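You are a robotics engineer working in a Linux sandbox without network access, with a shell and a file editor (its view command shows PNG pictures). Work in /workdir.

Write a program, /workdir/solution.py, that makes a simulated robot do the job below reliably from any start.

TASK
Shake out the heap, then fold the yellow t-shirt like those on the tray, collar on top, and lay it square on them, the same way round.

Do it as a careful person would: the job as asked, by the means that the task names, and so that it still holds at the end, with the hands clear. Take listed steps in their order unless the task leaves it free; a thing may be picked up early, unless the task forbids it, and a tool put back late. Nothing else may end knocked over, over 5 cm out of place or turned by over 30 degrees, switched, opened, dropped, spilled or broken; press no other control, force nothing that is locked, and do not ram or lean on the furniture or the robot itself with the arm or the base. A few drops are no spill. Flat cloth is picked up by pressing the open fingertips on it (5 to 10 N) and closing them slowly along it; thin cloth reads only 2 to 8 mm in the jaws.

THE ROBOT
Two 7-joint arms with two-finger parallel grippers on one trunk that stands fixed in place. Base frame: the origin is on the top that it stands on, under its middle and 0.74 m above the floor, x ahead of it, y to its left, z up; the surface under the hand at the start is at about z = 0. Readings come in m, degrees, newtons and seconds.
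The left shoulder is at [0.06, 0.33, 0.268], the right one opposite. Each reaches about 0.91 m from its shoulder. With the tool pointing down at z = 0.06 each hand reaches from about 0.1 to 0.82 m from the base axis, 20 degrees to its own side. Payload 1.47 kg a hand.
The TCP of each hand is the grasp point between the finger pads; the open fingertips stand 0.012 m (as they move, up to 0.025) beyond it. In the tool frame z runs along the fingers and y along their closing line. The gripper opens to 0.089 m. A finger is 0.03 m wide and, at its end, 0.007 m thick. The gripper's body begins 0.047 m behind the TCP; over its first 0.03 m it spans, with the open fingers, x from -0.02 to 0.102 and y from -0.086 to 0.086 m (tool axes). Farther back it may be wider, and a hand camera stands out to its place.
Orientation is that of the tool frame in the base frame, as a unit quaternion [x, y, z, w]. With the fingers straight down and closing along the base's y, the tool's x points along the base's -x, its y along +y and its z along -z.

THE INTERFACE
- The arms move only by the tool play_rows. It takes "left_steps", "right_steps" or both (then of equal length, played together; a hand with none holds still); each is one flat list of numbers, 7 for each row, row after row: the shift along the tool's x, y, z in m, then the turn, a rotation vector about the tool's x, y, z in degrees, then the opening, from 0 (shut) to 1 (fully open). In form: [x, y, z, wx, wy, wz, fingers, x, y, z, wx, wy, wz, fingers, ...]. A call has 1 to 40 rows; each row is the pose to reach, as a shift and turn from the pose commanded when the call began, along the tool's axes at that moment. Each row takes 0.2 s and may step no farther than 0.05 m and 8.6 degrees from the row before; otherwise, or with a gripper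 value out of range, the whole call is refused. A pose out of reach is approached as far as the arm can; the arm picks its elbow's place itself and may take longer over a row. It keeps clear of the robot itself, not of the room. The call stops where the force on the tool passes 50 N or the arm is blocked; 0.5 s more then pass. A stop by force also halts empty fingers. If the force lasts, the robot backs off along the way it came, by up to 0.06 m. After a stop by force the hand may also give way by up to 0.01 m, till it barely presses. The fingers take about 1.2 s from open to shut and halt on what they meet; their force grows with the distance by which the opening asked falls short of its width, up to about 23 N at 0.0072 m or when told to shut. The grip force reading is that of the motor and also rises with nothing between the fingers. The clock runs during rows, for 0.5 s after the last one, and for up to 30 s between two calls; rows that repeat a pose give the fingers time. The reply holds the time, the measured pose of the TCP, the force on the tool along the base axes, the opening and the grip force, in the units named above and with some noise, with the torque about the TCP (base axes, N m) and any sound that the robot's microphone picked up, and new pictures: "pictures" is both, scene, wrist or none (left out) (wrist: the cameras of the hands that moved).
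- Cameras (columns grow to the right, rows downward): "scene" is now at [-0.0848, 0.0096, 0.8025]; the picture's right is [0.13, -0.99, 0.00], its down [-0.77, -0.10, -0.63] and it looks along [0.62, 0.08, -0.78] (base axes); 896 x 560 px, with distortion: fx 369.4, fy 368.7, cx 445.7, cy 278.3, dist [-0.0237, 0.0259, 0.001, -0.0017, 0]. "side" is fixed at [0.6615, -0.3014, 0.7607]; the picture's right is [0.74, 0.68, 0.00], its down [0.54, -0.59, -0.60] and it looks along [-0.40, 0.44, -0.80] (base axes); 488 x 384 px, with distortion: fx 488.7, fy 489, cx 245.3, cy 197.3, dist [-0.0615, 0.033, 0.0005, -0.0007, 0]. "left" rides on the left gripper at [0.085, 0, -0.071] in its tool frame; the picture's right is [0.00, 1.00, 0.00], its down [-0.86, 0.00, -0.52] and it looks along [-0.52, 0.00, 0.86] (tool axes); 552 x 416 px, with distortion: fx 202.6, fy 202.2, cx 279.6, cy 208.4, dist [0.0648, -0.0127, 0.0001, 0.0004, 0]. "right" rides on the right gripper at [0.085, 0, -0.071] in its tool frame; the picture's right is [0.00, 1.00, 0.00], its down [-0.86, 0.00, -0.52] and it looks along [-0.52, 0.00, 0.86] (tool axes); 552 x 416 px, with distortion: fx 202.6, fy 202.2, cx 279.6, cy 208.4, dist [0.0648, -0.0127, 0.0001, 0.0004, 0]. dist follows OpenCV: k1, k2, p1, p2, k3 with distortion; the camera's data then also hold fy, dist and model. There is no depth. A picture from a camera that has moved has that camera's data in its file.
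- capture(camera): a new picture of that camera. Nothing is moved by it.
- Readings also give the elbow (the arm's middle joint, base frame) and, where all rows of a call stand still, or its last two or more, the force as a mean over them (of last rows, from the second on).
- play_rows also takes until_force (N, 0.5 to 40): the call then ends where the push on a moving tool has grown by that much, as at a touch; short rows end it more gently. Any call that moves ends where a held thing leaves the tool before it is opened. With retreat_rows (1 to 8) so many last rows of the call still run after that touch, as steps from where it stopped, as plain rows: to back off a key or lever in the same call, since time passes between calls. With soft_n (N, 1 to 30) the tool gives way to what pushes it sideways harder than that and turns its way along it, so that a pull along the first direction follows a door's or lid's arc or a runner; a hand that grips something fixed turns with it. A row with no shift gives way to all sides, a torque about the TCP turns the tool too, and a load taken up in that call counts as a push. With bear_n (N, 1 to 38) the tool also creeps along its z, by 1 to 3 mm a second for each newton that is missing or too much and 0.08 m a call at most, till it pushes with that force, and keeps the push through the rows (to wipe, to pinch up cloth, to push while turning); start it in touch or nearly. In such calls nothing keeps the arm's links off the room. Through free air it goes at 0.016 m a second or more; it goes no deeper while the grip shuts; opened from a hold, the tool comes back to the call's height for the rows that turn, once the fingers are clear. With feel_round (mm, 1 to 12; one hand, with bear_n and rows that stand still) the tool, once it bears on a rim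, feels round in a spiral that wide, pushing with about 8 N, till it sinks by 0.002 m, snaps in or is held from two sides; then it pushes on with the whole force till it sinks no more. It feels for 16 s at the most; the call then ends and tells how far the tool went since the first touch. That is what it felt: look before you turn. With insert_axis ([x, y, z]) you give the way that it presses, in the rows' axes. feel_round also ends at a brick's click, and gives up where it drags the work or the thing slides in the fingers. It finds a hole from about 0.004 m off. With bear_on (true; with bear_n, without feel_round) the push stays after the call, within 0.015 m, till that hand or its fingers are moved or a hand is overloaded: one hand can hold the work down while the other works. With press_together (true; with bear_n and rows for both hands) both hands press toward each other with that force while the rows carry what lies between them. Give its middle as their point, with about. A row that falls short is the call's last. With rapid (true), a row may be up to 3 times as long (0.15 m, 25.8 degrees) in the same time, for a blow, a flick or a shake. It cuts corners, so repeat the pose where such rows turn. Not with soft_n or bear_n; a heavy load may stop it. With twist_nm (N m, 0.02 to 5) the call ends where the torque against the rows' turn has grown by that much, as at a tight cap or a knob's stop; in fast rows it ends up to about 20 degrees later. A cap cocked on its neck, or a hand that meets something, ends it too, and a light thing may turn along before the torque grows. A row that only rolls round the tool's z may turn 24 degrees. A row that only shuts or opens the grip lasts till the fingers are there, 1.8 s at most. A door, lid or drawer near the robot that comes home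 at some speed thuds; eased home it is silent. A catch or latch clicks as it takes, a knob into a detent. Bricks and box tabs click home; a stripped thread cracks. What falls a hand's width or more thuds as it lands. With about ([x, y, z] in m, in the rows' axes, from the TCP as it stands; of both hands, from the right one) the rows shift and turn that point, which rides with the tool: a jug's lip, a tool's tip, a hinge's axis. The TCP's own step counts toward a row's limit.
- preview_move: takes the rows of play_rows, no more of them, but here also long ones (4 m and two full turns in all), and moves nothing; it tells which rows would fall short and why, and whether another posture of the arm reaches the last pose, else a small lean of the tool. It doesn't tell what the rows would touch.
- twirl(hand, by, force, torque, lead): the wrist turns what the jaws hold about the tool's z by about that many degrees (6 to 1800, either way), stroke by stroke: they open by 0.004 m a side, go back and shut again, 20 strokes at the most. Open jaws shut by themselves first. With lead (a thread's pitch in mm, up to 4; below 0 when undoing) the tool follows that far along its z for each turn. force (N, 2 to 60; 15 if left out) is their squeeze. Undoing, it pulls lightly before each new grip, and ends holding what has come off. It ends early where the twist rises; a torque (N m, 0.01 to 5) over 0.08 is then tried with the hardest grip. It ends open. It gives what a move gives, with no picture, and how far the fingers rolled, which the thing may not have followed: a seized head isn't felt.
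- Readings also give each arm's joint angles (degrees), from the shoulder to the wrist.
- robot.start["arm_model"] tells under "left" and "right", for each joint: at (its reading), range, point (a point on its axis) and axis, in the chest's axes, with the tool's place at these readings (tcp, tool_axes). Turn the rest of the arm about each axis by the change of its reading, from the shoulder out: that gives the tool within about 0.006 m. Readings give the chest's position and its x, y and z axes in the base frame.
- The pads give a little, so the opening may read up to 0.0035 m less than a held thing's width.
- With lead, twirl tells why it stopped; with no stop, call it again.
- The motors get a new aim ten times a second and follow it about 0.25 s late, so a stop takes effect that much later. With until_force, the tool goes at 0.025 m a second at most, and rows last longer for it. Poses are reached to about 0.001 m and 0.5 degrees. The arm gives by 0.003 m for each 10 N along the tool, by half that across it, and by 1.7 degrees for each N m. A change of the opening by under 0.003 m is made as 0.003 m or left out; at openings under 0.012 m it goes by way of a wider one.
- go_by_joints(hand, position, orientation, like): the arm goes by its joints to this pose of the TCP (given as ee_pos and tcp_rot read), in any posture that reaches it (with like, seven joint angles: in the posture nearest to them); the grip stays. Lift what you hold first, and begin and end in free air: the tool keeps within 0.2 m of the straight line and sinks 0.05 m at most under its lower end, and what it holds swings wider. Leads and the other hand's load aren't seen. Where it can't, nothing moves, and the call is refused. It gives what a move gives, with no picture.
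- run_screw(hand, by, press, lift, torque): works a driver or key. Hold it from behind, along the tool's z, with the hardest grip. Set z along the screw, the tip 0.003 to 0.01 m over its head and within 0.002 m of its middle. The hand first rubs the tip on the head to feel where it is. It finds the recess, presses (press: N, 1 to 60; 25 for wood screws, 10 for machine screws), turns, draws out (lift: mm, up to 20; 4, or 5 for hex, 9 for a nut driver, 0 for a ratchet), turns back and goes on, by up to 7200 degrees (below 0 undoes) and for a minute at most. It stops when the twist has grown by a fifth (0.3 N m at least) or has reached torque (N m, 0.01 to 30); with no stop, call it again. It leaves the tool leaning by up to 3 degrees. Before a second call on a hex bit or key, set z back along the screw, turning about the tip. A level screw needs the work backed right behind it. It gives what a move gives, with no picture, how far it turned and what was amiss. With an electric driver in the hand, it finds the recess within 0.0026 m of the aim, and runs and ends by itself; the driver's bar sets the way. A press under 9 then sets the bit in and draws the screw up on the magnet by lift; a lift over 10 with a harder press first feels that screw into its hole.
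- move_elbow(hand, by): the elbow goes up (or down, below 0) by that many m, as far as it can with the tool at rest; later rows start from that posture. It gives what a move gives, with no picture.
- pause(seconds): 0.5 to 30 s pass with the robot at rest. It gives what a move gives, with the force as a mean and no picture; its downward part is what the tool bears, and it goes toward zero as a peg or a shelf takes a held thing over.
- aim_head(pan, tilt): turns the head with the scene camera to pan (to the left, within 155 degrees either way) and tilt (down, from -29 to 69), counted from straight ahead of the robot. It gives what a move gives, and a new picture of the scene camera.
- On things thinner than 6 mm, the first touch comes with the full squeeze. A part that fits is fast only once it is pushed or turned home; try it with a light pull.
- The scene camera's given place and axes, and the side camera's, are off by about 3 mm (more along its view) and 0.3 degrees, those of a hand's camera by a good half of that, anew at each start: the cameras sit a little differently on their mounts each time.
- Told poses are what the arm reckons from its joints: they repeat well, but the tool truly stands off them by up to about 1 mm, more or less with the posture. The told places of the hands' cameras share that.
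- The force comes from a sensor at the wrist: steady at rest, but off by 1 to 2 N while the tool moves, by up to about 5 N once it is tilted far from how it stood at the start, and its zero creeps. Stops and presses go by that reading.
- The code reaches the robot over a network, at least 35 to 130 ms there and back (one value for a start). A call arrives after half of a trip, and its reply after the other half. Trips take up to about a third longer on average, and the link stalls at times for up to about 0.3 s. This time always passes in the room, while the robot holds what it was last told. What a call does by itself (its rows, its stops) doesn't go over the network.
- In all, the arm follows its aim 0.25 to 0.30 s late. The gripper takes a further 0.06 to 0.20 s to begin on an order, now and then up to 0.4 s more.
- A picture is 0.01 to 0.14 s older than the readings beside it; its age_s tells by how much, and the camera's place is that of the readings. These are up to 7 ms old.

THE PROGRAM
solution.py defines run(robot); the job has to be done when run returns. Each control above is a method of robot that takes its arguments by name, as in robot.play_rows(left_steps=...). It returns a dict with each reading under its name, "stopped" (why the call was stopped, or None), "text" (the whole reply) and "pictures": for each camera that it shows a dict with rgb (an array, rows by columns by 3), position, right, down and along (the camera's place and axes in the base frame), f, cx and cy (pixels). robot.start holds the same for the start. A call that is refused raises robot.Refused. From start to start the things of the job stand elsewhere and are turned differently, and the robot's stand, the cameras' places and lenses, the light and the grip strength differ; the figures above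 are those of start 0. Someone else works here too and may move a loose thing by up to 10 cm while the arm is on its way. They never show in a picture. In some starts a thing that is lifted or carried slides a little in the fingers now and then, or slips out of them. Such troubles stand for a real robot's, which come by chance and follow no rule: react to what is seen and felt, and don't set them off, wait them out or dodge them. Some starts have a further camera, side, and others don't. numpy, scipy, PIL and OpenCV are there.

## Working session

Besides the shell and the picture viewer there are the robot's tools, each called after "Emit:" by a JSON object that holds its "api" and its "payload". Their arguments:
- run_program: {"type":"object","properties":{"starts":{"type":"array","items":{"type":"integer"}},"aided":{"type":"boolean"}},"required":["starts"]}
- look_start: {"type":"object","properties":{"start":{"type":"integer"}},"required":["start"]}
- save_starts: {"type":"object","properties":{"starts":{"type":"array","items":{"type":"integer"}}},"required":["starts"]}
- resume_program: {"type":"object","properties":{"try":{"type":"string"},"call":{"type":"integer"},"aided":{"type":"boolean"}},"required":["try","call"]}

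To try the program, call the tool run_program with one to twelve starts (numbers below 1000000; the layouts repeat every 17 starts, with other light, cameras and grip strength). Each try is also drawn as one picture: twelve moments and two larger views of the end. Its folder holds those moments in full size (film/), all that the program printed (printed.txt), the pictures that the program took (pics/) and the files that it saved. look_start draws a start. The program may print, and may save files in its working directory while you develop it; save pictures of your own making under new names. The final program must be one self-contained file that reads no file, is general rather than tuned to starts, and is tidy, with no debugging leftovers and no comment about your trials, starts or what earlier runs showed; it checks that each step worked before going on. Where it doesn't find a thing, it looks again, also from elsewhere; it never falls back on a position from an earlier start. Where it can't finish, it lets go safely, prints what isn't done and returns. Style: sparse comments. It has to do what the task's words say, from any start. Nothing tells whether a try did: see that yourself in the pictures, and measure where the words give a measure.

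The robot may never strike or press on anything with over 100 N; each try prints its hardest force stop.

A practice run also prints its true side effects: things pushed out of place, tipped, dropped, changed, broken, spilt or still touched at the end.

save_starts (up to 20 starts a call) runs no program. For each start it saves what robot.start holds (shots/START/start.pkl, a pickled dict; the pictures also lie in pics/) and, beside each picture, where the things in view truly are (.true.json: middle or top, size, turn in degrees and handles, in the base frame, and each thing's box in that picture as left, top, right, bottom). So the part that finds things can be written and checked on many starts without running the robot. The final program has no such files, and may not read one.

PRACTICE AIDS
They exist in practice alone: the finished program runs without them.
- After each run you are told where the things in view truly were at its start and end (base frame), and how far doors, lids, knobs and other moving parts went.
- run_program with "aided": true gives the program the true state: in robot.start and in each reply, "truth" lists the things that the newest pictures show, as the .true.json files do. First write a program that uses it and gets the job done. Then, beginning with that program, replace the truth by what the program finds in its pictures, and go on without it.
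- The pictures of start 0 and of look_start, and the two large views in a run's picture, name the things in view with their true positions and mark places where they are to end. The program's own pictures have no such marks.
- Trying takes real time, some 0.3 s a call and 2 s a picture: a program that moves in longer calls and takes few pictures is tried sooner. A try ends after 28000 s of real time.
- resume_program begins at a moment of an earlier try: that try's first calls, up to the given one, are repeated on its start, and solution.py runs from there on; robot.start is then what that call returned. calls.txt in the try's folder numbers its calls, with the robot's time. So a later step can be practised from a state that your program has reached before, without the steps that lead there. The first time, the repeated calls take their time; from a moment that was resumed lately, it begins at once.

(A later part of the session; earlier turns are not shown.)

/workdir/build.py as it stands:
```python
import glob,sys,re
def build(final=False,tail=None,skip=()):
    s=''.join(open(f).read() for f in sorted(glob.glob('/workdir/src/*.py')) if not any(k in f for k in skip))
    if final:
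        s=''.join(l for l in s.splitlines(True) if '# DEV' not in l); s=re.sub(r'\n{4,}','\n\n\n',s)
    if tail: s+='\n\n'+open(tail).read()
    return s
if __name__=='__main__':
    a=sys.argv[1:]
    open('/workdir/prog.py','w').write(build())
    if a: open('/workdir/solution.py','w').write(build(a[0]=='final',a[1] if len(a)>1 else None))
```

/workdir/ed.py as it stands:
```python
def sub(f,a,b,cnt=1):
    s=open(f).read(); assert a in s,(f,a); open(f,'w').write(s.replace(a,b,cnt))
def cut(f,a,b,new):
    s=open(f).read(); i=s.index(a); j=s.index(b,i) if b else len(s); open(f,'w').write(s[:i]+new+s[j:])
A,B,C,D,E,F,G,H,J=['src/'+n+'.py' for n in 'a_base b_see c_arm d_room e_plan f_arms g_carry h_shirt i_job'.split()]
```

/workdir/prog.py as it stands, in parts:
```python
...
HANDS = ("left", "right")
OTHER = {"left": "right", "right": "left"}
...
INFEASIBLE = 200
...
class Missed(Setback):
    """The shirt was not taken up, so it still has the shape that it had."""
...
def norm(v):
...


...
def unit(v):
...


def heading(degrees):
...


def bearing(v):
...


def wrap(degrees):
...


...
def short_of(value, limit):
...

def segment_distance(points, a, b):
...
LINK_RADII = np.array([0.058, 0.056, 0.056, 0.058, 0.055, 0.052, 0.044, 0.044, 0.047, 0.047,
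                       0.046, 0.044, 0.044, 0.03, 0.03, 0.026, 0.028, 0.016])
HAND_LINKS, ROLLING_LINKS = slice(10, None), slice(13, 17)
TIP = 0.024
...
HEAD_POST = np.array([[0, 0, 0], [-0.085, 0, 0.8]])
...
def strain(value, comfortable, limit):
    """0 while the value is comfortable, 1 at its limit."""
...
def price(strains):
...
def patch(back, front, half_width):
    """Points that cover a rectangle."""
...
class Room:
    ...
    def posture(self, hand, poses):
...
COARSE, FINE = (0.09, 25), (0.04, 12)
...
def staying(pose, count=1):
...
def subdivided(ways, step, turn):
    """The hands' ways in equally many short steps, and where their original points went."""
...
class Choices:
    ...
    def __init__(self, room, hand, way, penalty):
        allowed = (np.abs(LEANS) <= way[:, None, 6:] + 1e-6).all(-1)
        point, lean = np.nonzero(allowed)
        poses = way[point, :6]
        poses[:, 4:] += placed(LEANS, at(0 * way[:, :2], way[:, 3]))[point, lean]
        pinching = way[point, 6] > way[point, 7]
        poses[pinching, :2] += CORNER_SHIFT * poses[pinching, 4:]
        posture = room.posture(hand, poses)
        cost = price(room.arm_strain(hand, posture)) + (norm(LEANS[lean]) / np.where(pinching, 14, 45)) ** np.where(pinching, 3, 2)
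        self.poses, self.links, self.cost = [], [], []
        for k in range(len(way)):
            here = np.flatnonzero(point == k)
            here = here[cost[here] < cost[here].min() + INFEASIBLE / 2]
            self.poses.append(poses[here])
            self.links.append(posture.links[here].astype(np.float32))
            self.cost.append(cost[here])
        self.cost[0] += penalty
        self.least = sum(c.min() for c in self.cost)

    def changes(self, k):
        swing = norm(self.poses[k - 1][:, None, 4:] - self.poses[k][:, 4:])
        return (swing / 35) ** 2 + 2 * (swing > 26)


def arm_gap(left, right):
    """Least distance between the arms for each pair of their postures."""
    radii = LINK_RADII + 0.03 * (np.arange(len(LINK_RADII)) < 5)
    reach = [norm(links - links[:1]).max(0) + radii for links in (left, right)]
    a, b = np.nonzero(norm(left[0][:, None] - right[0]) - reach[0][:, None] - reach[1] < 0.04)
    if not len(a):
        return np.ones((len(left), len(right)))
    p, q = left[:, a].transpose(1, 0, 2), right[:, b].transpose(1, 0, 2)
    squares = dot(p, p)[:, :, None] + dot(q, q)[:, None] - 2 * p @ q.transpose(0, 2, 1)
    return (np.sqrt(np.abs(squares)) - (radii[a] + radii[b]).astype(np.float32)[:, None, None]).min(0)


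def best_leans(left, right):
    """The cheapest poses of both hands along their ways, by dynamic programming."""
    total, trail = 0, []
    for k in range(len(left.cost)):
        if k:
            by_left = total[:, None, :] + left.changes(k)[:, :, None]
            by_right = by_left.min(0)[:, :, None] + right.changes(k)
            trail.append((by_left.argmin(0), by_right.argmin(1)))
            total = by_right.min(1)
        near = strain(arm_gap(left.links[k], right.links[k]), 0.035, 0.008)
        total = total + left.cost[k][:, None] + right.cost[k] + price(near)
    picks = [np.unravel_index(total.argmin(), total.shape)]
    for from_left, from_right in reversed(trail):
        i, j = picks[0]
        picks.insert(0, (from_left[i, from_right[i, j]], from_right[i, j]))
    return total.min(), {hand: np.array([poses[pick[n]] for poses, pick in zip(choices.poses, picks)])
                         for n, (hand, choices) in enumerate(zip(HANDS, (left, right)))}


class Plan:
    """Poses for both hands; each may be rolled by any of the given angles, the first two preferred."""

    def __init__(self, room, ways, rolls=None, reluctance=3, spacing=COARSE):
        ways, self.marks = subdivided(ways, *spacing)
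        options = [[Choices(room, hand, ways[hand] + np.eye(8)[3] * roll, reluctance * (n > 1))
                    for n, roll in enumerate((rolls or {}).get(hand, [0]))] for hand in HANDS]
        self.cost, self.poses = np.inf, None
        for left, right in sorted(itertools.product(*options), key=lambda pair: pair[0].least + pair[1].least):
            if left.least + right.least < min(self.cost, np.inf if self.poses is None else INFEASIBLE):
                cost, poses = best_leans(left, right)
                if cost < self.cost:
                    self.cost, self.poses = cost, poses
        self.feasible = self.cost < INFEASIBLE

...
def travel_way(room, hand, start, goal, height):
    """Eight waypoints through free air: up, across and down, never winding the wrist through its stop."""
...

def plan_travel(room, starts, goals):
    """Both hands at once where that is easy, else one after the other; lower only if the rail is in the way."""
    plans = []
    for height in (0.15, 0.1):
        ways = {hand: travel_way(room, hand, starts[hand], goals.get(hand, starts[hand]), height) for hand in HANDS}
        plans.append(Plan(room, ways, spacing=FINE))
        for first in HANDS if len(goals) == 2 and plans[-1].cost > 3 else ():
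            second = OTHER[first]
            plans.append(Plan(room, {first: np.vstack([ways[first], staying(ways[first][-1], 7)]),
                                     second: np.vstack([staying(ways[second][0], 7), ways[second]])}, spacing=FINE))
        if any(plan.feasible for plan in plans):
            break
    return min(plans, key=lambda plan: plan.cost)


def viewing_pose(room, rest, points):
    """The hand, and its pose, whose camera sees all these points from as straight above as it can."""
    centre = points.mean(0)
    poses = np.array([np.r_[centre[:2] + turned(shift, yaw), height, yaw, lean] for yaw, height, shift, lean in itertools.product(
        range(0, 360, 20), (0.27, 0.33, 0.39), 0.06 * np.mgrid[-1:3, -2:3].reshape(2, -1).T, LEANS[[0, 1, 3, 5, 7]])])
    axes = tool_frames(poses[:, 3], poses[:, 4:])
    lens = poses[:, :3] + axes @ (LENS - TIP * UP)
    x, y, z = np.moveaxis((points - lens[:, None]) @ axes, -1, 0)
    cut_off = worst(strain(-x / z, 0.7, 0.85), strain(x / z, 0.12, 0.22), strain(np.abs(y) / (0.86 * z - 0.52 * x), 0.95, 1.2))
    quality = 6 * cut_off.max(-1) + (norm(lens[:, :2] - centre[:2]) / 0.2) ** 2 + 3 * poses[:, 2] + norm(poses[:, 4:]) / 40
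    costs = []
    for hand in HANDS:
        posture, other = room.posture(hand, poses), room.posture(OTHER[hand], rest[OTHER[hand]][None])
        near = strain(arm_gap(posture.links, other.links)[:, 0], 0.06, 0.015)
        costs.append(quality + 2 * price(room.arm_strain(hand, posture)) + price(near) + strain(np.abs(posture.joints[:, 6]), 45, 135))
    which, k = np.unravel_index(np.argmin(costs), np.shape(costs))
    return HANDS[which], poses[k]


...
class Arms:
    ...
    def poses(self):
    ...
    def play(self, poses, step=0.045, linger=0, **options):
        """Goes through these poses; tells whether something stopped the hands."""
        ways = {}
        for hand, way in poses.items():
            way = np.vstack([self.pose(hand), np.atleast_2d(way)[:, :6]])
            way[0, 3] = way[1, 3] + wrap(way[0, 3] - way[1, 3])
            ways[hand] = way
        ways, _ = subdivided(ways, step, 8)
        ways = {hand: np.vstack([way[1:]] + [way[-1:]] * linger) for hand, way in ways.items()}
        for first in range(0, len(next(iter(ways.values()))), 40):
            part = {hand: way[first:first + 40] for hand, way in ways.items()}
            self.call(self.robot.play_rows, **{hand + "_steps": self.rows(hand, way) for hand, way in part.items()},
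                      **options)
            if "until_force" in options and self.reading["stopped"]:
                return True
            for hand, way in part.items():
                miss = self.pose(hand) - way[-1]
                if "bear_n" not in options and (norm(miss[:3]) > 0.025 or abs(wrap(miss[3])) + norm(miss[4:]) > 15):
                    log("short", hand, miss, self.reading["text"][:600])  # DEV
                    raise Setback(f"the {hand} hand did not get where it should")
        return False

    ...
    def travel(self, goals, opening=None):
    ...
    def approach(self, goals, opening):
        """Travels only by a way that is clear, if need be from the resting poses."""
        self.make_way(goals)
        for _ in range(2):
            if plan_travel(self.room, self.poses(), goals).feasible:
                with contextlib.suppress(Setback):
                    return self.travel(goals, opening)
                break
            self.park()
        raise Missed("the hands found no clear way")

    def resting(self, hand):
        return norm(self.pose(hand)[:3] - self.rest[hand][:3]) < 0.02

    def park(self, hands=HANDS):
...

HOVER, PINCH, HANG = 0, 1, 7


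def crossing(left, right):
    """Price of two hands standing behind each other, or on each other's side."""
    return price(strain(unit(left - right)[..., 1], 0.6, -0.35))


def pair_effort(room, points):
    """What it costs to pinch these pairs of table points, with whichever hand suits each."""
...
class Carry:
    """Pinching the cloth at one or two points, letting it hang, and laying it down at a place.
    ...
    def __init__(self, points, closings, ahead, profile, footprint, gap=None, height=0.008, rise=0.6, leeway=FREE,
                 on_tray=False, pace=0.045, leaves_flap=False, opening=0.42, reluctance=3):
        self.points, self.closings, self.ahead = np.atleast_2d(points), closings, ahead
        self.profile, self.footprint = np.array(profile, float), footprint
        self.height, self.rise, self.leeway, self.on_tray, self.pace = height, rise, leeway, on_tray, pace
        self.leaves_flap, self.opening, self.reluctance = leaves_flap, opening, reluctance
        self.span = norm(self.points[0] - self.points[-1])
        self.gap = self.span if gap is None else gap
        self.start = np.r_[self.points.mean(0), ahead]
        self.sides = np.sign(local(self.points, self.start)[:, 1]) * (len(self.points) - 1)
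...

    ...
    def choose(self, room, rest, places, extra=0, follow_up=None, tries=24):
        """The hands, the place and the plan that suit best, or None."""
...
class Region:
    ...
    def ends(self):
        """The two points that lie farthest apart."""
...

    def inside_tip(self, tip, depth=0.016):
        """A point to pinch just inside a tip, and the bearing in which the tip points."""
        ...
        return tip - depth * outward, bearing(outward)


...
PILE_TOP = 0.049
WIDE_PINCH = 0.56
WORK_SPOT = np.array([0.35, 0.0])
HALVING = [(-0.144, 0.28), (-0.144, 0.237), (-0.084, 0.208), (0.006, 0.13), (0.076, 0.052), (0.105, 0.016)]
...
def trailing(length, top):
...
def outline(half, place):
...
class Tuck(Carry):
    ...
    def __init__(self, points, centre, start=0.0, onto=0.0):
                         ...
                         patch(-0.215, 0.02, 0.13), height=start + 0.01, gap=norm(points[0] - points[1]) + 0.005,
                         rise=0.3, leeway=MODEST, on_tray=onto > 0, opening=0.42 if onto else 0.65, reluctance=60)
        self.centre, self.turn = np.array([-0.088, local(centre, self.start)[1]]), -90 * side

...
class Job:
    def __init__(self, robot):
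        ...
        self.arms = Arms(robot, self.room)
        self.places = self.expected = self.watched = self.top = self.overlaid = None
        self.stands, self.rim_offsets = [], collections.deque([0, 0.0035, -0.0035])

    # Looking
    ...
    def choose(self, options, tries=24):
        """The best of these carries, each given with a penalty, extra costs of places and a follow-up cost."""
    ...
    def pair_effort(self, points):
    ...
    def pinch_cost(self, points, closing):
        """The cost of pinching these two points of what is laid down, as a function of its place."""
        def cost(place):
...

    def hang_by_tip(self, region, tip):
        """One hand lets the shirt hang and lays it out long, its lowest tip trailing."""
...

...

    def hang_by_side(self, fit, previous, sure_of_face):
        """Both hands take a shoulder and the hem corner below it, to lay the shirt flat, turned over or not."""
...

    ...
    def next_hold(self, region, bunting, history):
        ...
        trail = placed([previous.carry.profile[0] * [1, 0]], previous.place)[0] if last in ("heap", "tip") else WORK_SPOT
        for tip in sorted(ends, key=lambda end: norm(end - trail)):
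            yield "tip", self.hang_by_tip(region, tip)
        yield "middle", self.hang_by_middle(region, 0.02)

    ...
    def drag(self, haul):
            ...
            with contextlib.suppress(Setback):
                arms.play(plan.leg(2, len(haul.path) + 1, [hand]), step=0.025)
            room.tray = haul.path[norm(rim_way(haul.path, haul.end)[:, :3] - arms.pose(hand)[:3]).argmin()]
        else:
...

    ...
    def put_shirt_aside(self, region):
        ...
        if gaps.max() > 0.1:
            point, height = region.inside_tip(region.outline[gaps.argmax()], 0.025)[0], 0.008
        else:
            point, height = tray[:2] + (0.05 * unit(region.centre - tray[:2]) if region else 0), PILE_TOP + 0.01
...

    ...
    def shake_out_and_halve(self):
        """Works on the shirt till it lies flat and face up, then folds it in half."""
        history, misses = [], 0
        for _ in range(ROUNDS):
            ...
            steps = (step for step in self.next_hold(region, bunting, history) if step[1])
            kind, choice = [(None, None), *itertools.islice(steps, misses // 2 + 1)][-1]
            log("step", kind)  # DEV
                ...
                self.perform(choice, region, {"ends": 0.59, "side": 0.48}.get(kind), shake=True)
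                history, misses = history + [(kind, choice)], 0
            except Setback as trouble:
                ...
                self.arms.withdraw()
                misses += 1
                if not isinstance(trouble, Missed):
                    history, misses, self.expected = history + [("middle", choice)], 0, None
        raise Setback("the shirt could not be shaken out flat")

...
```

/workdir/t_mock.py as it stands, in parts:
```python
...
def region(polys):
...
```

```bash
cd /workdir && cat > e3.py <<'EOF'
from ed import *
# 1 joint wrap
sub(E,"self.poses, self.links, self.cost = [], [], []","self.poses, self.links, self.rolls, self.cost = [], [], [], []")
sub(E,"            self.cost.append(cost[here])\n","            self.rolls.append(posture.joints[here, 6])\n            self.cost.append(cost[here])\n")
sub(E,"        return (swing / 35) ** 2 + 2 * (swing > 26)\n",
"        through_stop = np.abs(self.rolls[k - 1][:, None] - self.rolls[k]) > 150\n        return (swing / 35) ** 2 + 2 * (swing > 26) + INFEASIBLE * through_stop\n")
# 2 fine check
sub(E,'''    radii = LINK_RADII + 0.03 * (np.arange(len(LINK_RADII)) < 5)
    reach = [norm(links - links[:1]).max(0) + radii for links in (left, right)]
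    a, b = np.nonzero(norm(left[0][:, None] - right[0]) - reach[0][:, None] - reach[1] < 0.04)''',
'''    reach = [norm(links - links[:1]).max(0) + PASSING_RADII for links in (left, right)]
    a, b = np.nonzero(norm(left[0][:, None] - right[0]) - reach[0][:, None] - reach[1] < 0.07)''')
sub(E,"(radii[a] + radii[b])","(PASSING_RADII[a] + PASSING_RADII[b])")
sub(C,"HAND_LINKS, ROLLING","PASSING_RADII = LINK_RADII + 0.03 * (np.arange(len(LINK_RADII)) < 5)\nHAND_LINKS, ROLLING")
sub(E,'''def best_leans(left, right):''','''def brushing(room, poses):
    """Price of the arms coming closer between their waypoints than they are at both ends."""
    ways, _ = subdivided(poses, 0.015, 5)
    left, right = (room.posture(hand, ways[hand]).links for hand in HANDS)
    gaps = (norm(left[:, :, None] - right[:, None]) - PASSING_RADII[:, None] - PASSING_RADII).min((1, 2))
    return 800 * short_of(gaps.min(), min(0.03, gaps[0], gaps[-1])) + INFEASIBLE * (gaps.min() < 0.003)


def best_leans(left, right, berth):''')
sub(E,"right.links[k]), 0.035, 0.008)","right.links[k]), berth, 0.008)")
sub(E,"reluctance=3, spacing=COARSE):","reluctance=3, spacing=COARSE, berth=0.035):")
sub(E,'''                cost, poses = best_leans(left, right)
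''','''                cost, poses = best_leans(left, right, berth)
                cost += brushing(room, poses) if cost < self.cost else 0
''')
cut(E,"def plan_travel","def viewing_pose",'''def plan_travel(room, starts, goals):
    """Both hands at once where that is easy, else one after the other; lower only if the rail is in the way."""
    def plan(ways):
        return Plan(room, ways, spacing=FINE, berth=0.07)

    plans = []
    for height in (0.15, 0.1):
        ways = {hand: travel_way(room, hand, starts[hand], goals.get(hand, starts[hand]), height) for hand in HANDS}
        plans.append(plan(ways))
        for first in HANDS if len(goals) == 2 and plans[-1].cost > 3 else ():
            second = OTHER[first]
            plans.append(plan({first: np.vstack([ways[first], staying(ways[first][-1], 7)]),
                               second: np.vstack([staying(ways[second][0], 7), ways[second]])}))
        if any(plan.feasible for plan in plans):
            break
    return min(plans, key=lambda plan: plan.cost)


''')
cut(F,"        for _ in range(2):\n            if plan_travel","    def resting(self",'''        if plan_travel(self.room, self.poses(), goals).cost > 12:
            self.park()
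        if plan_travel(self.room, self.poses(), goals).feasible:
            with contextlib.suppress(Setback):
                return self.travel(goals, opening)
        raise Missed("the hands found no clear way")

''')
sub(G,'''    return price(strain(unit(left - right)[..., 1], 0.6, -0.35))''','''    behind = strain(unit(left - right)[..., 1], 0.6, -0.35)
    return price(behind) + 2 * np.minimum(behind, 1) ** 4''')
# 6 slower hauls
sub(F,"ways, _ = subdivided(ways, step, 8)","ways, _ = subdivided(ways, step, min(8, 300 * step))")
sub(J,"[hand]), step=0.025)\n            room.tray","[hand]), step=0.012)\n            room.tray")
# 3,4,5
sub(J,"self.places = self.expected = self.watched = self.top = self.overlaid = None\n","self.places = self.expected = self.watched = self.top = self.overlaid = None\n        self.misses = 0\n")
cut(J,"    def hang_by_tip","    def hang_by_side",'''    def tip_grip(self, region, tip):
        """Where and along which lines to pinch a tip; deeper after a miss, and where its height makes it seem longer."""
        outward = region.tip_bearing(tip)
        depth = 0.016 + 0.01 * (self.misses > 0) + 0.0175 * max((tip - HEAD_POST[1, :2]) @ heading(outward), 0)
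        return tip - depth * heading(outward), [outward, outward + 90, self.room.facing + 90]

    def hang_by_tip(self, region, tip):
        """One hand lets the shirt hang and lays it out long, its lowest tip trailing."""
        point, closings = self.tip_grip(region, tip)
        return self.choose((8 * (0.6 - length), Carry(point, [closings], 0, trailing(length, 0.56), patch(-length, 0, 0.09),
                                                      opening=WIDE_PINCH if self.misses else PINCH_OPENING),
                            self.pair_effort([[0.04 - length, 0], [-0.02, 0]]), None) for length in (0.6, 0.54))

    def hang_by_ends(self, region, ends, bearings_tried):
        """Both hands take two far tips; the shirt falls open along the line between them."""
        points, closings = zip(*(self.tip_grip(region, end) for end in ends))
        footprint = patch(-0.33, 0.01, 0.27)
        footprint[:, 1] *= 1 + 1.1 * footprint[:, 0]
        next_hold = sum(self.pair_effort([[-0.29, 0], [-0.02, end]]) for end in (0.25, -0.25)) / 2
        next_hold += sum(0.7 * (np.abs(wrap(self.places[:, 2] - tried)) < 40) for tried in bearings_tried)
        return self.choose(
            (15 * (0.36 - length), Carry(points, closings, bearing(points[0] - points[1]) + side, [(-length, 0.4)] + trailing(length, 0.31),
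                                         footprint, gap=0.54, opening=WIDE_PINCH if self.misses else PINCH_OPENING),
             next_hold, self.pinch_cost([[0.025, 0.26], [0.025, -0.26]], 90))
            for side, length in itertools.product((90, -90), (0.36, 0.3, 0.24)))

''')
cut(H,"    def inside_tip","\n\nFLAT =",'''    def tip_bearing(self, tip):
        return bearing(tip - self.points[norm(self.points - tip) < 0.04].mean(0))
''')
sub(J,"            point, height = region.inside_tip(region.outline[gaps.argmax()], 0.025)[0], 0.008\n",
"            tip = region.outline[gaps.argmax()]\n            point, height = tip - 0.025 * heading(region.tip_bearing(tip)), 0.008\n")
sub(J,"WIDE_PINCH = 0.56\n","")
sub(G,"HOVER, PINCH, HANG = 0, 1, 7\n","HOVER, PINCH, HANG = 0, 1, 7\nPINCH_OPENING, WIDE_PINCH = 0.42, 0.6\n")
sub(G,"opening=0.42, reluctance","opening=PINCH_OPENING, reluctance")
sub(J,"opening=0.42 if onto else 0.65","opening=PINCH_OPENING if onto else 0.65")
sub(J,'''        for tip in sorted(ends, key=lambda end: norm(end - trail)):
''','''        tips = sorted(ends, key=lambda end: norm(end - trail))
        apart = segment_distance(region.outline, *ends)
        if last == "ends" and apart.max() > 0.1:
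            tips.insert(0, region.outline[apart.argmax()])
        for tip in tips:
''')
sub(J,"history, misses = [], 0","history, self.misses = [], 0")
sub(J,"islice(steps, misses // 2 + 1)","islice(steps, self.misses // 2 + 1)")
sub(J,"history, misses = history + [(kind, choice)], 0","history, self.misses = history + [(kind, choice)], 0")
sub(J,"                misses += 1\n","                self.misses += 1\n")
sub(J,"history, misses, self.expected =","history, self.misses, self.expected =")
EOF
python3 e3.py && python3 build.py && grep -n inside_tip src/* *.py | grep -v '^e[0-9]' | grep -v solution; cat t_mock.py
```

```text
import sys,pickle,json,time,glob,numpy as np,cv2
import prog
from prog import *
prog.ROUNDS=12; prog.ATTEMPTS=1
H=[]
VERB=len(sys.argv)>2
def lg(*a):
    if VERB and a[0]!='   ' and a[0]!='  travel': print(*[np.round(x,3).tolist() if isinstance(x,(np.ndarray,float)) else x for x in a])
    if a[0]=='  travel' and a[1]>=100: print('   BAD TRAVEL',a[1])
    if a[0] in('setback','NOT DONE'): print('   ',*a)
    if a[0]=='haul': H.append('%s%+d:%.2f'%(a[1][0],a[2],a[-1]))
prog.log=lg
import re
TR={int(f.split('start')[1].split('/')[0])%17:np.array(eval(re.search(r'^tray (\[.*?\])',open(f).read(),re.M).group(1))) for f in glob.glob('runs/021*/log.txt')}
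class Mock:
    class Refused(Exception): pass
    def __init__(s,n):
        s.start=pickle.load(open(f'shots/{n}/start.pkl','rb')); s.r=dict(s.start); s.r['stopped']=None; s.r['text']=''; s.room=None
    def sync(s,h):
        s.r[h+'_joint angles']=s.job.room.posture(h,s.job.arms.__class__.pose(type('A',(),{'frame':lambda self,h:(np.array(s.r[h+'_ee_pos']),Rotation.from_quat(s.r[h+'_tcp_rot']))})(),h)).joints.tolist()
    def play_rows(s,**k):
        s.r=dict(s.r)
        for h in HANDS:
            if h+'_steps' in k:
                rows=np.reshape(k[h+'_steps'],(-1,7)); assert len(rows)<=40
                f=3 if k.get('rapid') else 1
                d=np.diff(np.vstack([np.zeros(7),rows]),axis=0)
                R=Rotation.from_rotvec(np.vstack([[0,0,0],rows[:,3:6]]),degrees=True)
                ang=np.degrees((R[:-1].inv()*R[1:]).magnitude())
                if norm(d[:,:3]).max()>0.05*f or ang.max()>8.6*f: print('   REFUSE',norm(d[:,:3]).max(),ang.max())
                r=Rotation.from_quat(s.r[h+'_tcp_rot'])
                s.r[h+'_ee_pos']=np.array(s.r[h+'_ee_pos'])+r.apply(rows[-1,:3]); s.r[h+'_tcp_rot']=(r*R[-1]).as_quat()
                s.r[h+'_gripper_width']=max(rows[-1,6]*0.089,float(os.environ.get("W",0.006))); s.sync(h); n=len(rows)
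        s.r['t']+=0.2*n+0.6
        return s.r
    def go_by_joints(s,hand,position,orientation,like):
        s.r=dict(s.r); s.r[hand+'_ee_pos']=position; s.r[hand+'_tcp_rot']=orientation; s.sync(hand); s.r['t']+=3; return s.r
    def aim_head(s,**k): return s.start
def region(polys):
    m=np.zeros((700,700),np.uint8); o=np.array([-0.4,-0.9]); c=0.0025
    for p in polys: cv2.fillPoly(m,[((p-o)/c).round().astype(np.int32)],1)
    return Region(m>0,o,c)
def rect(a,b,w): return np.array([[a,-w],[b,-w],[b,w],[a,w]])
class MJob(Job):
    def __init__(s,robot,n):
        Job.__init__(s,robot); robot.job=s; s.rng=np.random.default_rng(n)
        T=[t for f in glob.glob(f'shots/*/pics/*.true.json') if int(f.split('/')[1])%17==n%17 for t in json.load(open(f))['things']]
        h=[t for t in T if t['name'].startswith('yellow')][0]; p=[t for t in T if t['name'].startswith('folded')]
        p=p or [{'centre':[0.0,-0.6] if n%17 in (1,4,5,8,16) else [0.42,-0.48],'yaw':-90 if n%17 in (1,4,5,8,16) else -40}]
        s.tr=np.r_[np.mean([t['centre'][:2] for t in p],0),wrap(np.mean([t['yaw'] for t in p])+90)]
        if n%17 not in(1,4,5,8,16) and not 0<s.tr[2]<90: s.tr[2]=wrap(s.tr[2]+180)
        s.seen=(region([placed(rect(-0.07,0.07,0.09),np.r_[h['centre'][:2],s.room.facing])]),None); s.room.tray=s.tr; s.room.tray=TR.get(n%17,s.tr); s.room.front=s.room.depth-0.78; s.room.right_end=0.94 if s.room.facing>20 else 0.87; s.stage=[]
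    def look_at_tray(s,guess,height=0):
        s.close_look(at(placed(TRAY_CORNERS,s.room.tray),0.02)); s.top=np.zeros(3); return True
    def draw(s,ch,reg):
        im=np.full((330,420,3),255,np.uint8); px=lambda p:np.round(np.c_[(0.55-np.atleast_2d(p)[:,1])/0.0035,(0.85-np.atleast_2d(p)[:,0])/0.0035]).astype(np.int32)
        r=s.room; cv2.polylines(im,[px(r.depth*r.normal+np.outer([-2,2],r.rightward))],0,(0,0,0),2)
        for c in r.shoulders.values(): cv2.circle(im,px(c[:2])[0],17,(150,150,150),-1)
        cv2.circle(im,px(np.array([0.,0]))[0],14,(50,50,50),-1)
        cv2.fillPoly(im,[px(placed(rect(-.15,.15,.1225),r.tray))],(200,200,200)); cv2.fillPoly(im,[px(reg.outline)],(0,200,240))
        if ch:
            for h,p in zip(ch.hands,ch.carry.points):
                col=(255,0,0) if h=='left' else (0,0,255); cv2.circle(im,px(p)[0],4,col,-1); cv2.polylines(im,[px(ch.plan.poses[h][:,:2])],0,col,1)
            cv2.putText(im,f'{ch.cost:.1f}',(5,20),0,0.6,(0,0,0),1)
        s.ims=getattr(s,'ims',[])+[im]
    def check_rim(s,h,e): pass
    def make_room(s,handled): s.slide_tray_aside(s.look()[0])
    def inspect(s,*a,**k): s.close_look(at(outline(PACKET_HALF+0.025,s.pile()),0.06)); return None,True
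    def picture(s,c): return None
    def has_moved(s,r): return False
    def look(s): s.arms.park(); return s.seen
    def look_at_folded(s,place,half,height): s.close_look(at(outline(half+0.02,place),height)); return Folded(*s.seen)
    def perform(s,ch,reg,*a,**k):
        s.draw(ch,reg)
        Job.perform(s,ch,reg,*a,**k); c,p=ch.carry,ch.place; L=-c.profile[0,0]
        s.stage.append(f"{''.join(h[0] for h in ch.hands)}:{L:.2f}{'f' if c.leaves_flap else ''}/{ch.cost:.1f}")
        if len(ch.hands)==1: s.seen=(region([placed(rect(-L,0.015,0.05),p)]),None)
        elif c.gap==0.54:
            m=s.rng.choice([1,-1]); A=np.array([-0.365,0.16*m]); u=s.rng.random(); B=(np.array([0.09,-0.06])*u+(1-u)*np.array([-0.04,-0.225]))*[1,m]
            an=bearing(B-A)+s.rng.choice([90,-90]); rot=p[2]-an
            sh=np.r_[p[:2]-turned((A+B)/2,rot),rot,an,(A-FLAT.centre)@heading(an)+0.012]
            pts=folded(FLAT.points[::3],sh); m=np.zeros((700,700),np.uint8); q=((pts-[-0.4,-0.9])/0.0025).round().astype(int); m[q[:,1],q[:,0]]=1
            s.seen=(Region(cv2.morphologyEx(m,cv2.MORPH_CLOSE,np.ones((5,5)))>0,np.array([-0.4,-0.9]),0.0025),sh[:3] if s.rng.random()<0.5 else None)
        elif c.gap==0.425 and len(c.profile)==4:
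            side=c.sides[0]; pl=np.r_[placed([[-0.148,side*0.16]],p)[0],p[2]+90*side]
            pol=placed(SHIRT,pl); loc=local(pol,p); loc[:,0]=np.maximum(loc[:,0],-L-0.03)
            loc[:,0]=np.minimum(loc[:,0],0.0); over=dot(heading(c.ahead),c.start[:2]-reg.centre)<0; s.seen=(region([placed(loc,p)]),pl if (s.seen[1] is None)==over else None)
        elif isinstance(c,Tuck):
            pl=c.landing(p); s.seen=(region([placed(rect(-0.122,0.122,0.105),pl)]),np.r_[placed([[0.018,0]],pl)[0],pl[2]])
        else:
            pl=p+[0,0,180]; s.seen=(region([placed(rect(-0.122,0.122,0.17),pl),placed(rect(-0.06,0.05,0.2),pl)]),np.r_[placed([[0.018,0]],pl)[0],pl[2]])
_pt=prog.plan_travel
def pt(room,starts,goals):
    p=_pt(room,starts,goals)
    if not p.feasible:
        import os; pickle.dump((room.facing,room.depth,room.right_end,starts,goals),open(f'/tmp/bad_{len(glob.glob("/tmp/bad_*"))}.pkl','wb'))
    return p
prog.plan_travel=pt
import os
_f=prog.find_table_edge
prog.find_table_edge=lambda p,f,d:_f(p,f,d) if len(f)>1 else (0,0,0)
prog.find_tray=lambda pic,g:(g,np.ones(4))
for n in eval(sys.argv[1]):
    H.clear(); t=time.time(); r=Mock(n); j=MJob(r,n)
    for step in (j.work,j.put_tray_back,j.arms.park):
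        try: step()
        except (Hopeless,Setback) as e: print('   NOT DONE',e)
    pickle.dump(j.ims,open(f'/tmp/ims_{n}.pkl','wb'))
    print(n,'tray',j.tr.round(2),' '.join(j.stage),'|',' '.join(H),'sim',round(r.r['t']),'cpu',round(time.time()-t),flush=True)
```

```bash
cd /workdir && sed -i 's/return price(behind) + 2 \* np.minimum(behind, 1) \*\* 4/return price(behind) + 2 * behind ** 2/' src/g_carry.py && python3 build.py && (W=0.005 python3 t_mock.py "range(0,17,2)" > m1.txt 2>&1 & W=0.005 python3 t_mock.py "range(1,17,2)" > m2.txt 2>&1; wait; cat m1.txt m2.txt)
```

```text
0 tray [ 0.49 -0.51 47.  ] r:0.50/0.3 r:0.60/0.6 rl:0.36/1.4 lr:0.35f/3.8 lr:0.39f/2.1 rl:0.14/0.3 lr:0.06/-0.3 lr:0.06/1.7 | r+1:0.04 r+1:0.06 sim 288 cpu 21
2 tray [ 0.36 -0.42 31.71] r:0.50/0.2 r:0.60/0.5 rl:0.36/1.2 rl:0.39f/1.4 rl:0.14/0.7 rl:0.06/-0.1 rl:0.06/1.4 | r+1:0.92 r+1:1.34 r+1:0.49 sim 291 cpu 16
4 tray [ 0.  -0.6  0. ] r:0.50/0.2 l:0.60/0.4 lr:0.36/2.7 lr:0.36/3.3 rl:0.39f/2.5 rl:0.39f/2.2 rl:0.14/1.6 rl:0.06/0.4 rl:0.06/1.7 | r+1:0.54 r+1:0.55 sim 373 cpu 41
6 tray [ 0.35 -0.41 33.5 ] r:0.50/0.2 r:0.60/0.4 rl:0.36/1.0 lr:0.39/2.1 lr:0.14/0.7 lr:0.06/-0.5 lr:0.06/1.6 | r+1:0.34 r+1:0.03 r+1:0.06 sim 284 cpu 20
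8 tray [ 0.  -0.6  0. ] l:0.50/0.3 l:0.60/0.8 rl:0.24/8.9 lr:0.24/9.4 rl:0.35/4.1 lr:0.14/2.6 rl:0.06/6.1 rl:0.06/2.8 | r+1:0.68 r+1:0.68 sim 394 cpu 76
10 tray [ 0.34 -0.4  34.5 ] r:0.50/0.3 r:0.60/0.3 rl:0.36/1.2 lr:0.39f/1.3 lr:0.14/0.7 lr:0.06/-0.2 lr:0.06/1.6 | r+1:0.35 r+1:0.03 r+1:0.09 sim 285 cpu 20
12 tray [ 0.42 -0.48 50.  ] r:0.50/0.2 r:0.60/0.5 rl:0.36/1.6 rl:0.36/2.2 rl:0.39/2.6 rl:0.14/0.8 rl:0.06/0.0 rl:0.06/1.6 | r+1:0.32 r+1:1.51 r+1:1.12 sim 305 cpu 32
14 tray [ 0.43 -0.53 60.  ] r:0.50/0.3 r:0.60/0.5 rl:0.36/1.9 lr:0.35f/3.1 lr:0.14/0.9 lr:0.06/-0.3 lr:0.06/1.4 | r+1:0.00 r+1:0.00 sim 247 cpu 22
16 tray [ 0.  -0.6  0. ] l:0.50/0.3 r:0.60/0.7 rl:0.24/9.2 rl:0.24/9.8 lr:0.31/6.4 lr:0.14/2.4 lr:0.06/6.4 lr:0.06/3.0 | r-1:0.01 r-1:0.01 sim 376 cpu 76
1 tray [ 0.14 -0.54  2.  ] r:0.50/0.1 l:0.60/0.4 rl:0.36/0.7 lr:0.36/1.4 lr:0.35/2.2 lr:0.14/0.3 lr:0.06/-1.2 lr:0.06/1.0 | r+1:0.00 r+1:0.00 sim 287 cpu 17
3 tray [ 0.38 -0.43 37.5 ] r:0.50/0.2 r:0.60/0.4 rl:0.36/0.8 rl:0.39f/1.1 rl:0.14/0.6 rl:0.06/-0.1 rl:0.06/1.4 | r+1:0.87 r+1:1.40 r+1:1.13 sim 284 cpu 15
5 tray [  0.1   -0.61 -22.  ] l:0.50/0.2 r:0.60/0.3 rl:0.24/6.2 rl:0.24/7.3 rl:0.39f/3.5 rl:0.35f/3.6 rl:0.14/3.0 rl:0.06/1.0 rl:0.06/2.1 | r+1:0.48 r+1:0.41 sim 397 cpu 57
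7 tray [ 0.42 -0.48 50.  ] r:0.50/0.3 r:0.60/0.5 rl:0.36/0.8 lr:0.39f/0.9 lr:0.14/0.5 lr:0.06/-0.6 lr:0.06/1.5 | r+1:0.31 r+1:0.02 r+1:0.02 sim 270 cpu 20
9 tray [ 0.42 -0.48 50.  ] r:0.50/0.2 r:0.60/0.5 rl:0.36/1.3 lr:0.39f/1.6 lr:0.14/0.8 lr:0.06/-0.3 lr:0.06/1.4 | r+1:0.35 r+1:0.02 r+1:0.01 sim 271 cpu 21
11 tray [ 0.42 -0.48 50.  ] r:0.50/0.2 r:0.60/0.4 rl:0.36/1.1 rl:0.36/1.5 rl:0.39f/1.1 rl:0.14/0.6 rl:0.06/0.0 rl:0.06/1.5 | r+1:0.31 r+1:1.12 r+1:1.03 sim 314 cpu 24
13 tray [ 0.39 -0.52 46.  ] r:0.50/0.2 r:0.60/0.5 rl:0.36/1.2 lr:0.39f/1.9 lr:0.14/0.6 lr:0.06/-0.5 lr:0.06/1.6 | r+1:0.01 r+1:0.01 sim 253 cpu 22
15 tray [ 0.41 -0.47 66.5 ] r:0.50/0.2 r:0.60/0.2 rl:0.36/0.9 lr:0.36/1.7 rl:0.39/2.1 rl:0.14/0.6 rl:0.06/-0.0 rl:0.06/1.6 | r+1:0.37 r+1:1.12 r+1:0.79 sim 313 cpu 24
```

```bash
cd /workdir && ls runs/030_start204 runs/030_start204/film runs/030_start204/pics | head -80; cat top.py; python3 top.py 030 204 205 207 210 220
```

```text
runs/030_start204:
calls.txt
film
film.png
log.txt
pics
printed.txt
solution.py

runs/030_start204/film:
00_0s.png
01_44s.png
02_105s.png
03_147s.png
04_239s.png
05_365s.png
06_433s.png
07_516s.png
08_593s.png
09_648s.png
10_718s.png
11_763s.png

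runs/030_start204/pics:
000_left.json
000_left.png
000_right.json
000_right.png
000_scene.json
000_scene.png
000_side.json
000_side.png
007_scene.json
007_scene.png
008_scene.json
008_scene.png
009_scene.json
009_scene.png
011_right.json
011_right.png
014_scene.json
014_scene.png
015_scene.json
015_scene.png
019_scene.json
019_scene.png
025_scene.json
025_scene.png
033_scene.json
033_scene.png
037_scene.json
037_scene.png
044_scene.json
044_scene.png
052_scene.json
052_scene.png
055_scene.json
055_scene.png
064_scene.json
064_scene.png
072_scene.json
072_scene.png
075_scene.json
075_scene.png
084_scene.json
084_scene.png
092_scene.json
092_scene.png
096_scene.json
096_scene.png
102_scene.json
102_scene.png
111_right.json
111_right.png
115_scene.json
115_scene.png
119_scene.json
119_scene.png
128_left.json
128_left.png
"""top.py RUN starts: last close looks at the pile, redrawn in the true frame of its top shirt"""
import sys,re,glob,os,cv2,numpy as np
from geo import loadpic
from prog import *
from view import events
def pile_tile(e,h,S=440,cell=0.0008,label=''):
    tr=eval(e['l'][0].split(' ',4)[4]); P=[t for t in tr if t[0]=='folded']
    if not P: return None
    t=max(P,key=lambda t:t[5][2]); pl=np.r_[t[5][:2],t[6]+90]
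    p=loadpic(e['f']); p={x:np.array(v) if isinstance(v,list) else v for x,v in p.items()}
    g=(S/2-np.moveaxis(np.indices((S,S)),0,-1))*cell
    o=cv2.remap(p['rgb'],project(p,at(placed(g.reshape(-1,2),pl).reshape(S,S,2),h)),None,cv2.INTER_CUBIC)[...,::-1].copy()
    for m,c in ((0,(255,0,0)),(0.025,(0,0,255)),(-0.025,(0,0,255))):
        a=np.array([0.1075+m,0.122+m])/cell; cv2.rectangle(o,(S/2-a).round().astype(int),(S/2+a).round().astype(int),c,1)
    y=[t for t in tr if t[0]=='yellow']
    if y: cv2.circle(o,(S/2-local(np.array(y[0][2]),pl)[::-1]/cell).round().astype(int),4,(0,160,0),-1); cv2.circle(o,(S/2-local(np.array(y[0][5]),pl)[::-1]/cell).round().astype(int),4,(160,0,160),-1); label+=' z%.3f'%y[0][4]
    cv2.circle(o,(S/2-local(p['position'],pl)[::-1]/cell).round().astype(int),6,(0,0,0),1)
    cv2.putText(o,label,(4,16),0,0.55,(0,0,0),3,cv2.LINE_AA); cv2.putText(o,label,(4,16),0,0.55,(255,255,255),1,cv2.LINE_AA)
    return o
if __name__=='__main__':
    T=[]; K=int(os.environ.get('K',1))
    for n in sys.argv[2:]:
        ev=[e for e in events(f'runs/{sys.argv[1]}_start{n}') if len(e['l'])>1 and e['l'][1].startswith(('tray','stacked')) and 'scene' not in e['f']]
        for e in ev[-K:]:
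            o=pile_tile(e,float(os.environ.get('H',0.062)),label=n+':'+e['n'])
            if o is not None: T.append(o)
    C=min(4,len(T)); T+=[T[0]*0]*(-len(T)%C); cv2.imwrite('pics/t.png',np.vstack([np.hstack(T[i:i+C]) for i in range(0,len(T),C)]))
```

View /workdir/pics/t.png

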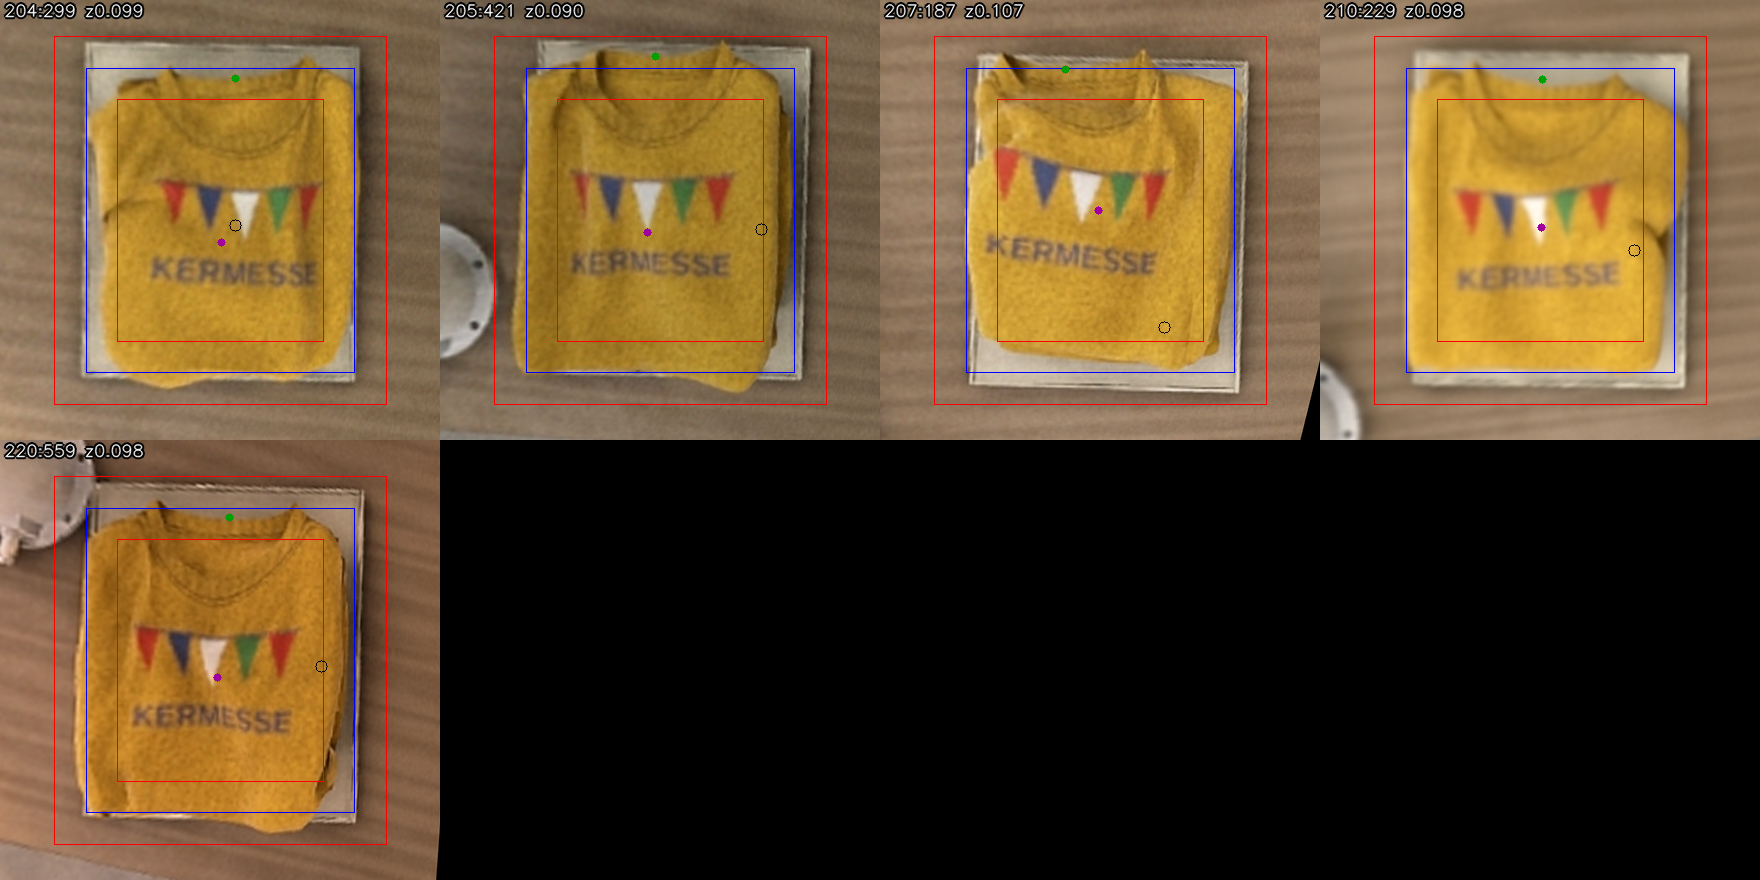

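```bash
cd /workdir && python3 - <<'EOF'
import cv2,glob,json,numpy as np
from geo import loadpic
from prog import *
T=[]
for n in (204,205,207,210,220):
    d=f'runs/030_start{n}'
    im=cv2.imread(d+'/film.png'); print(im.shape, cv2.imread(sorted(glob.glob(d+'/film/*'))[-1]).shape)
    T.append(im)
cv2.imwrite('pics/t.png',T[2][T[2].shape[0]//2:])
EOF
tail -5 runs/030_start207/log.txt | cut -c1-600
```

```text
(1000, 1280, 3) (400, 640, 3)
(1000, 1280, 3) (400, 640, 3)
(1000, 1280, 3) (400, 640, 3)
(1000, 1280, 3) (400, 640, 3)
(1000, 1280, 3) (400, 640, 3)
  picture right [('yellow', [[0.468, -0.345, 0.054], [0.508, -0.425, 0.051], [0.482, -0.471, 0.066], [0.389, -0.391, 0.05]], [0.462, -0.333, 0.056], 0.26, 0.107, [0.392, -0.426, 0.066], None), ('folded', None, None, None, None, [0.387, -0.432, 0.039], -50.0), ('folded', None, None, None, None, [0.395, -0.427, 0.018], -53.0), ('cream ', None, None, None, None, [0.39, -0.426, 0.006], -52.0)]
stacked reach [-0.003, -0.004] along 0.008 across 0.013 turn -3.68 flags 1.1099775 [0.5210000276565552, 0.7889999747276306, 0.3499999940395355, 0.921999990940094]
  travel 0.1
    r 459.4 [0.267, -0.367, 0.28] [-10, 0, 0] F [0.4, 0.1, -0.2] w 0.0885 [-20, -56, 6, 146, 5, 89, -7] 
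  picture scene [('yellow', [[0.468, -0.345, 0.054], [0.508, -0.425, 0.051], [0.482, -0.471, 0.066], [0.389, -0.391, 0.05]], [0.462, -0.333, 0.056], 0.26, 0.107, [0.392, -0.426, 0.066], None), ('folded', None, None, None, None, [0.387, -0.432, 0.039], -50.0), ('folded', None, None, None, None, [0.395, -0.427, 0.018], -53.0), ('cream ', None, None, None, None, [0.39, -0.426, 0.006], -52.0)]
```

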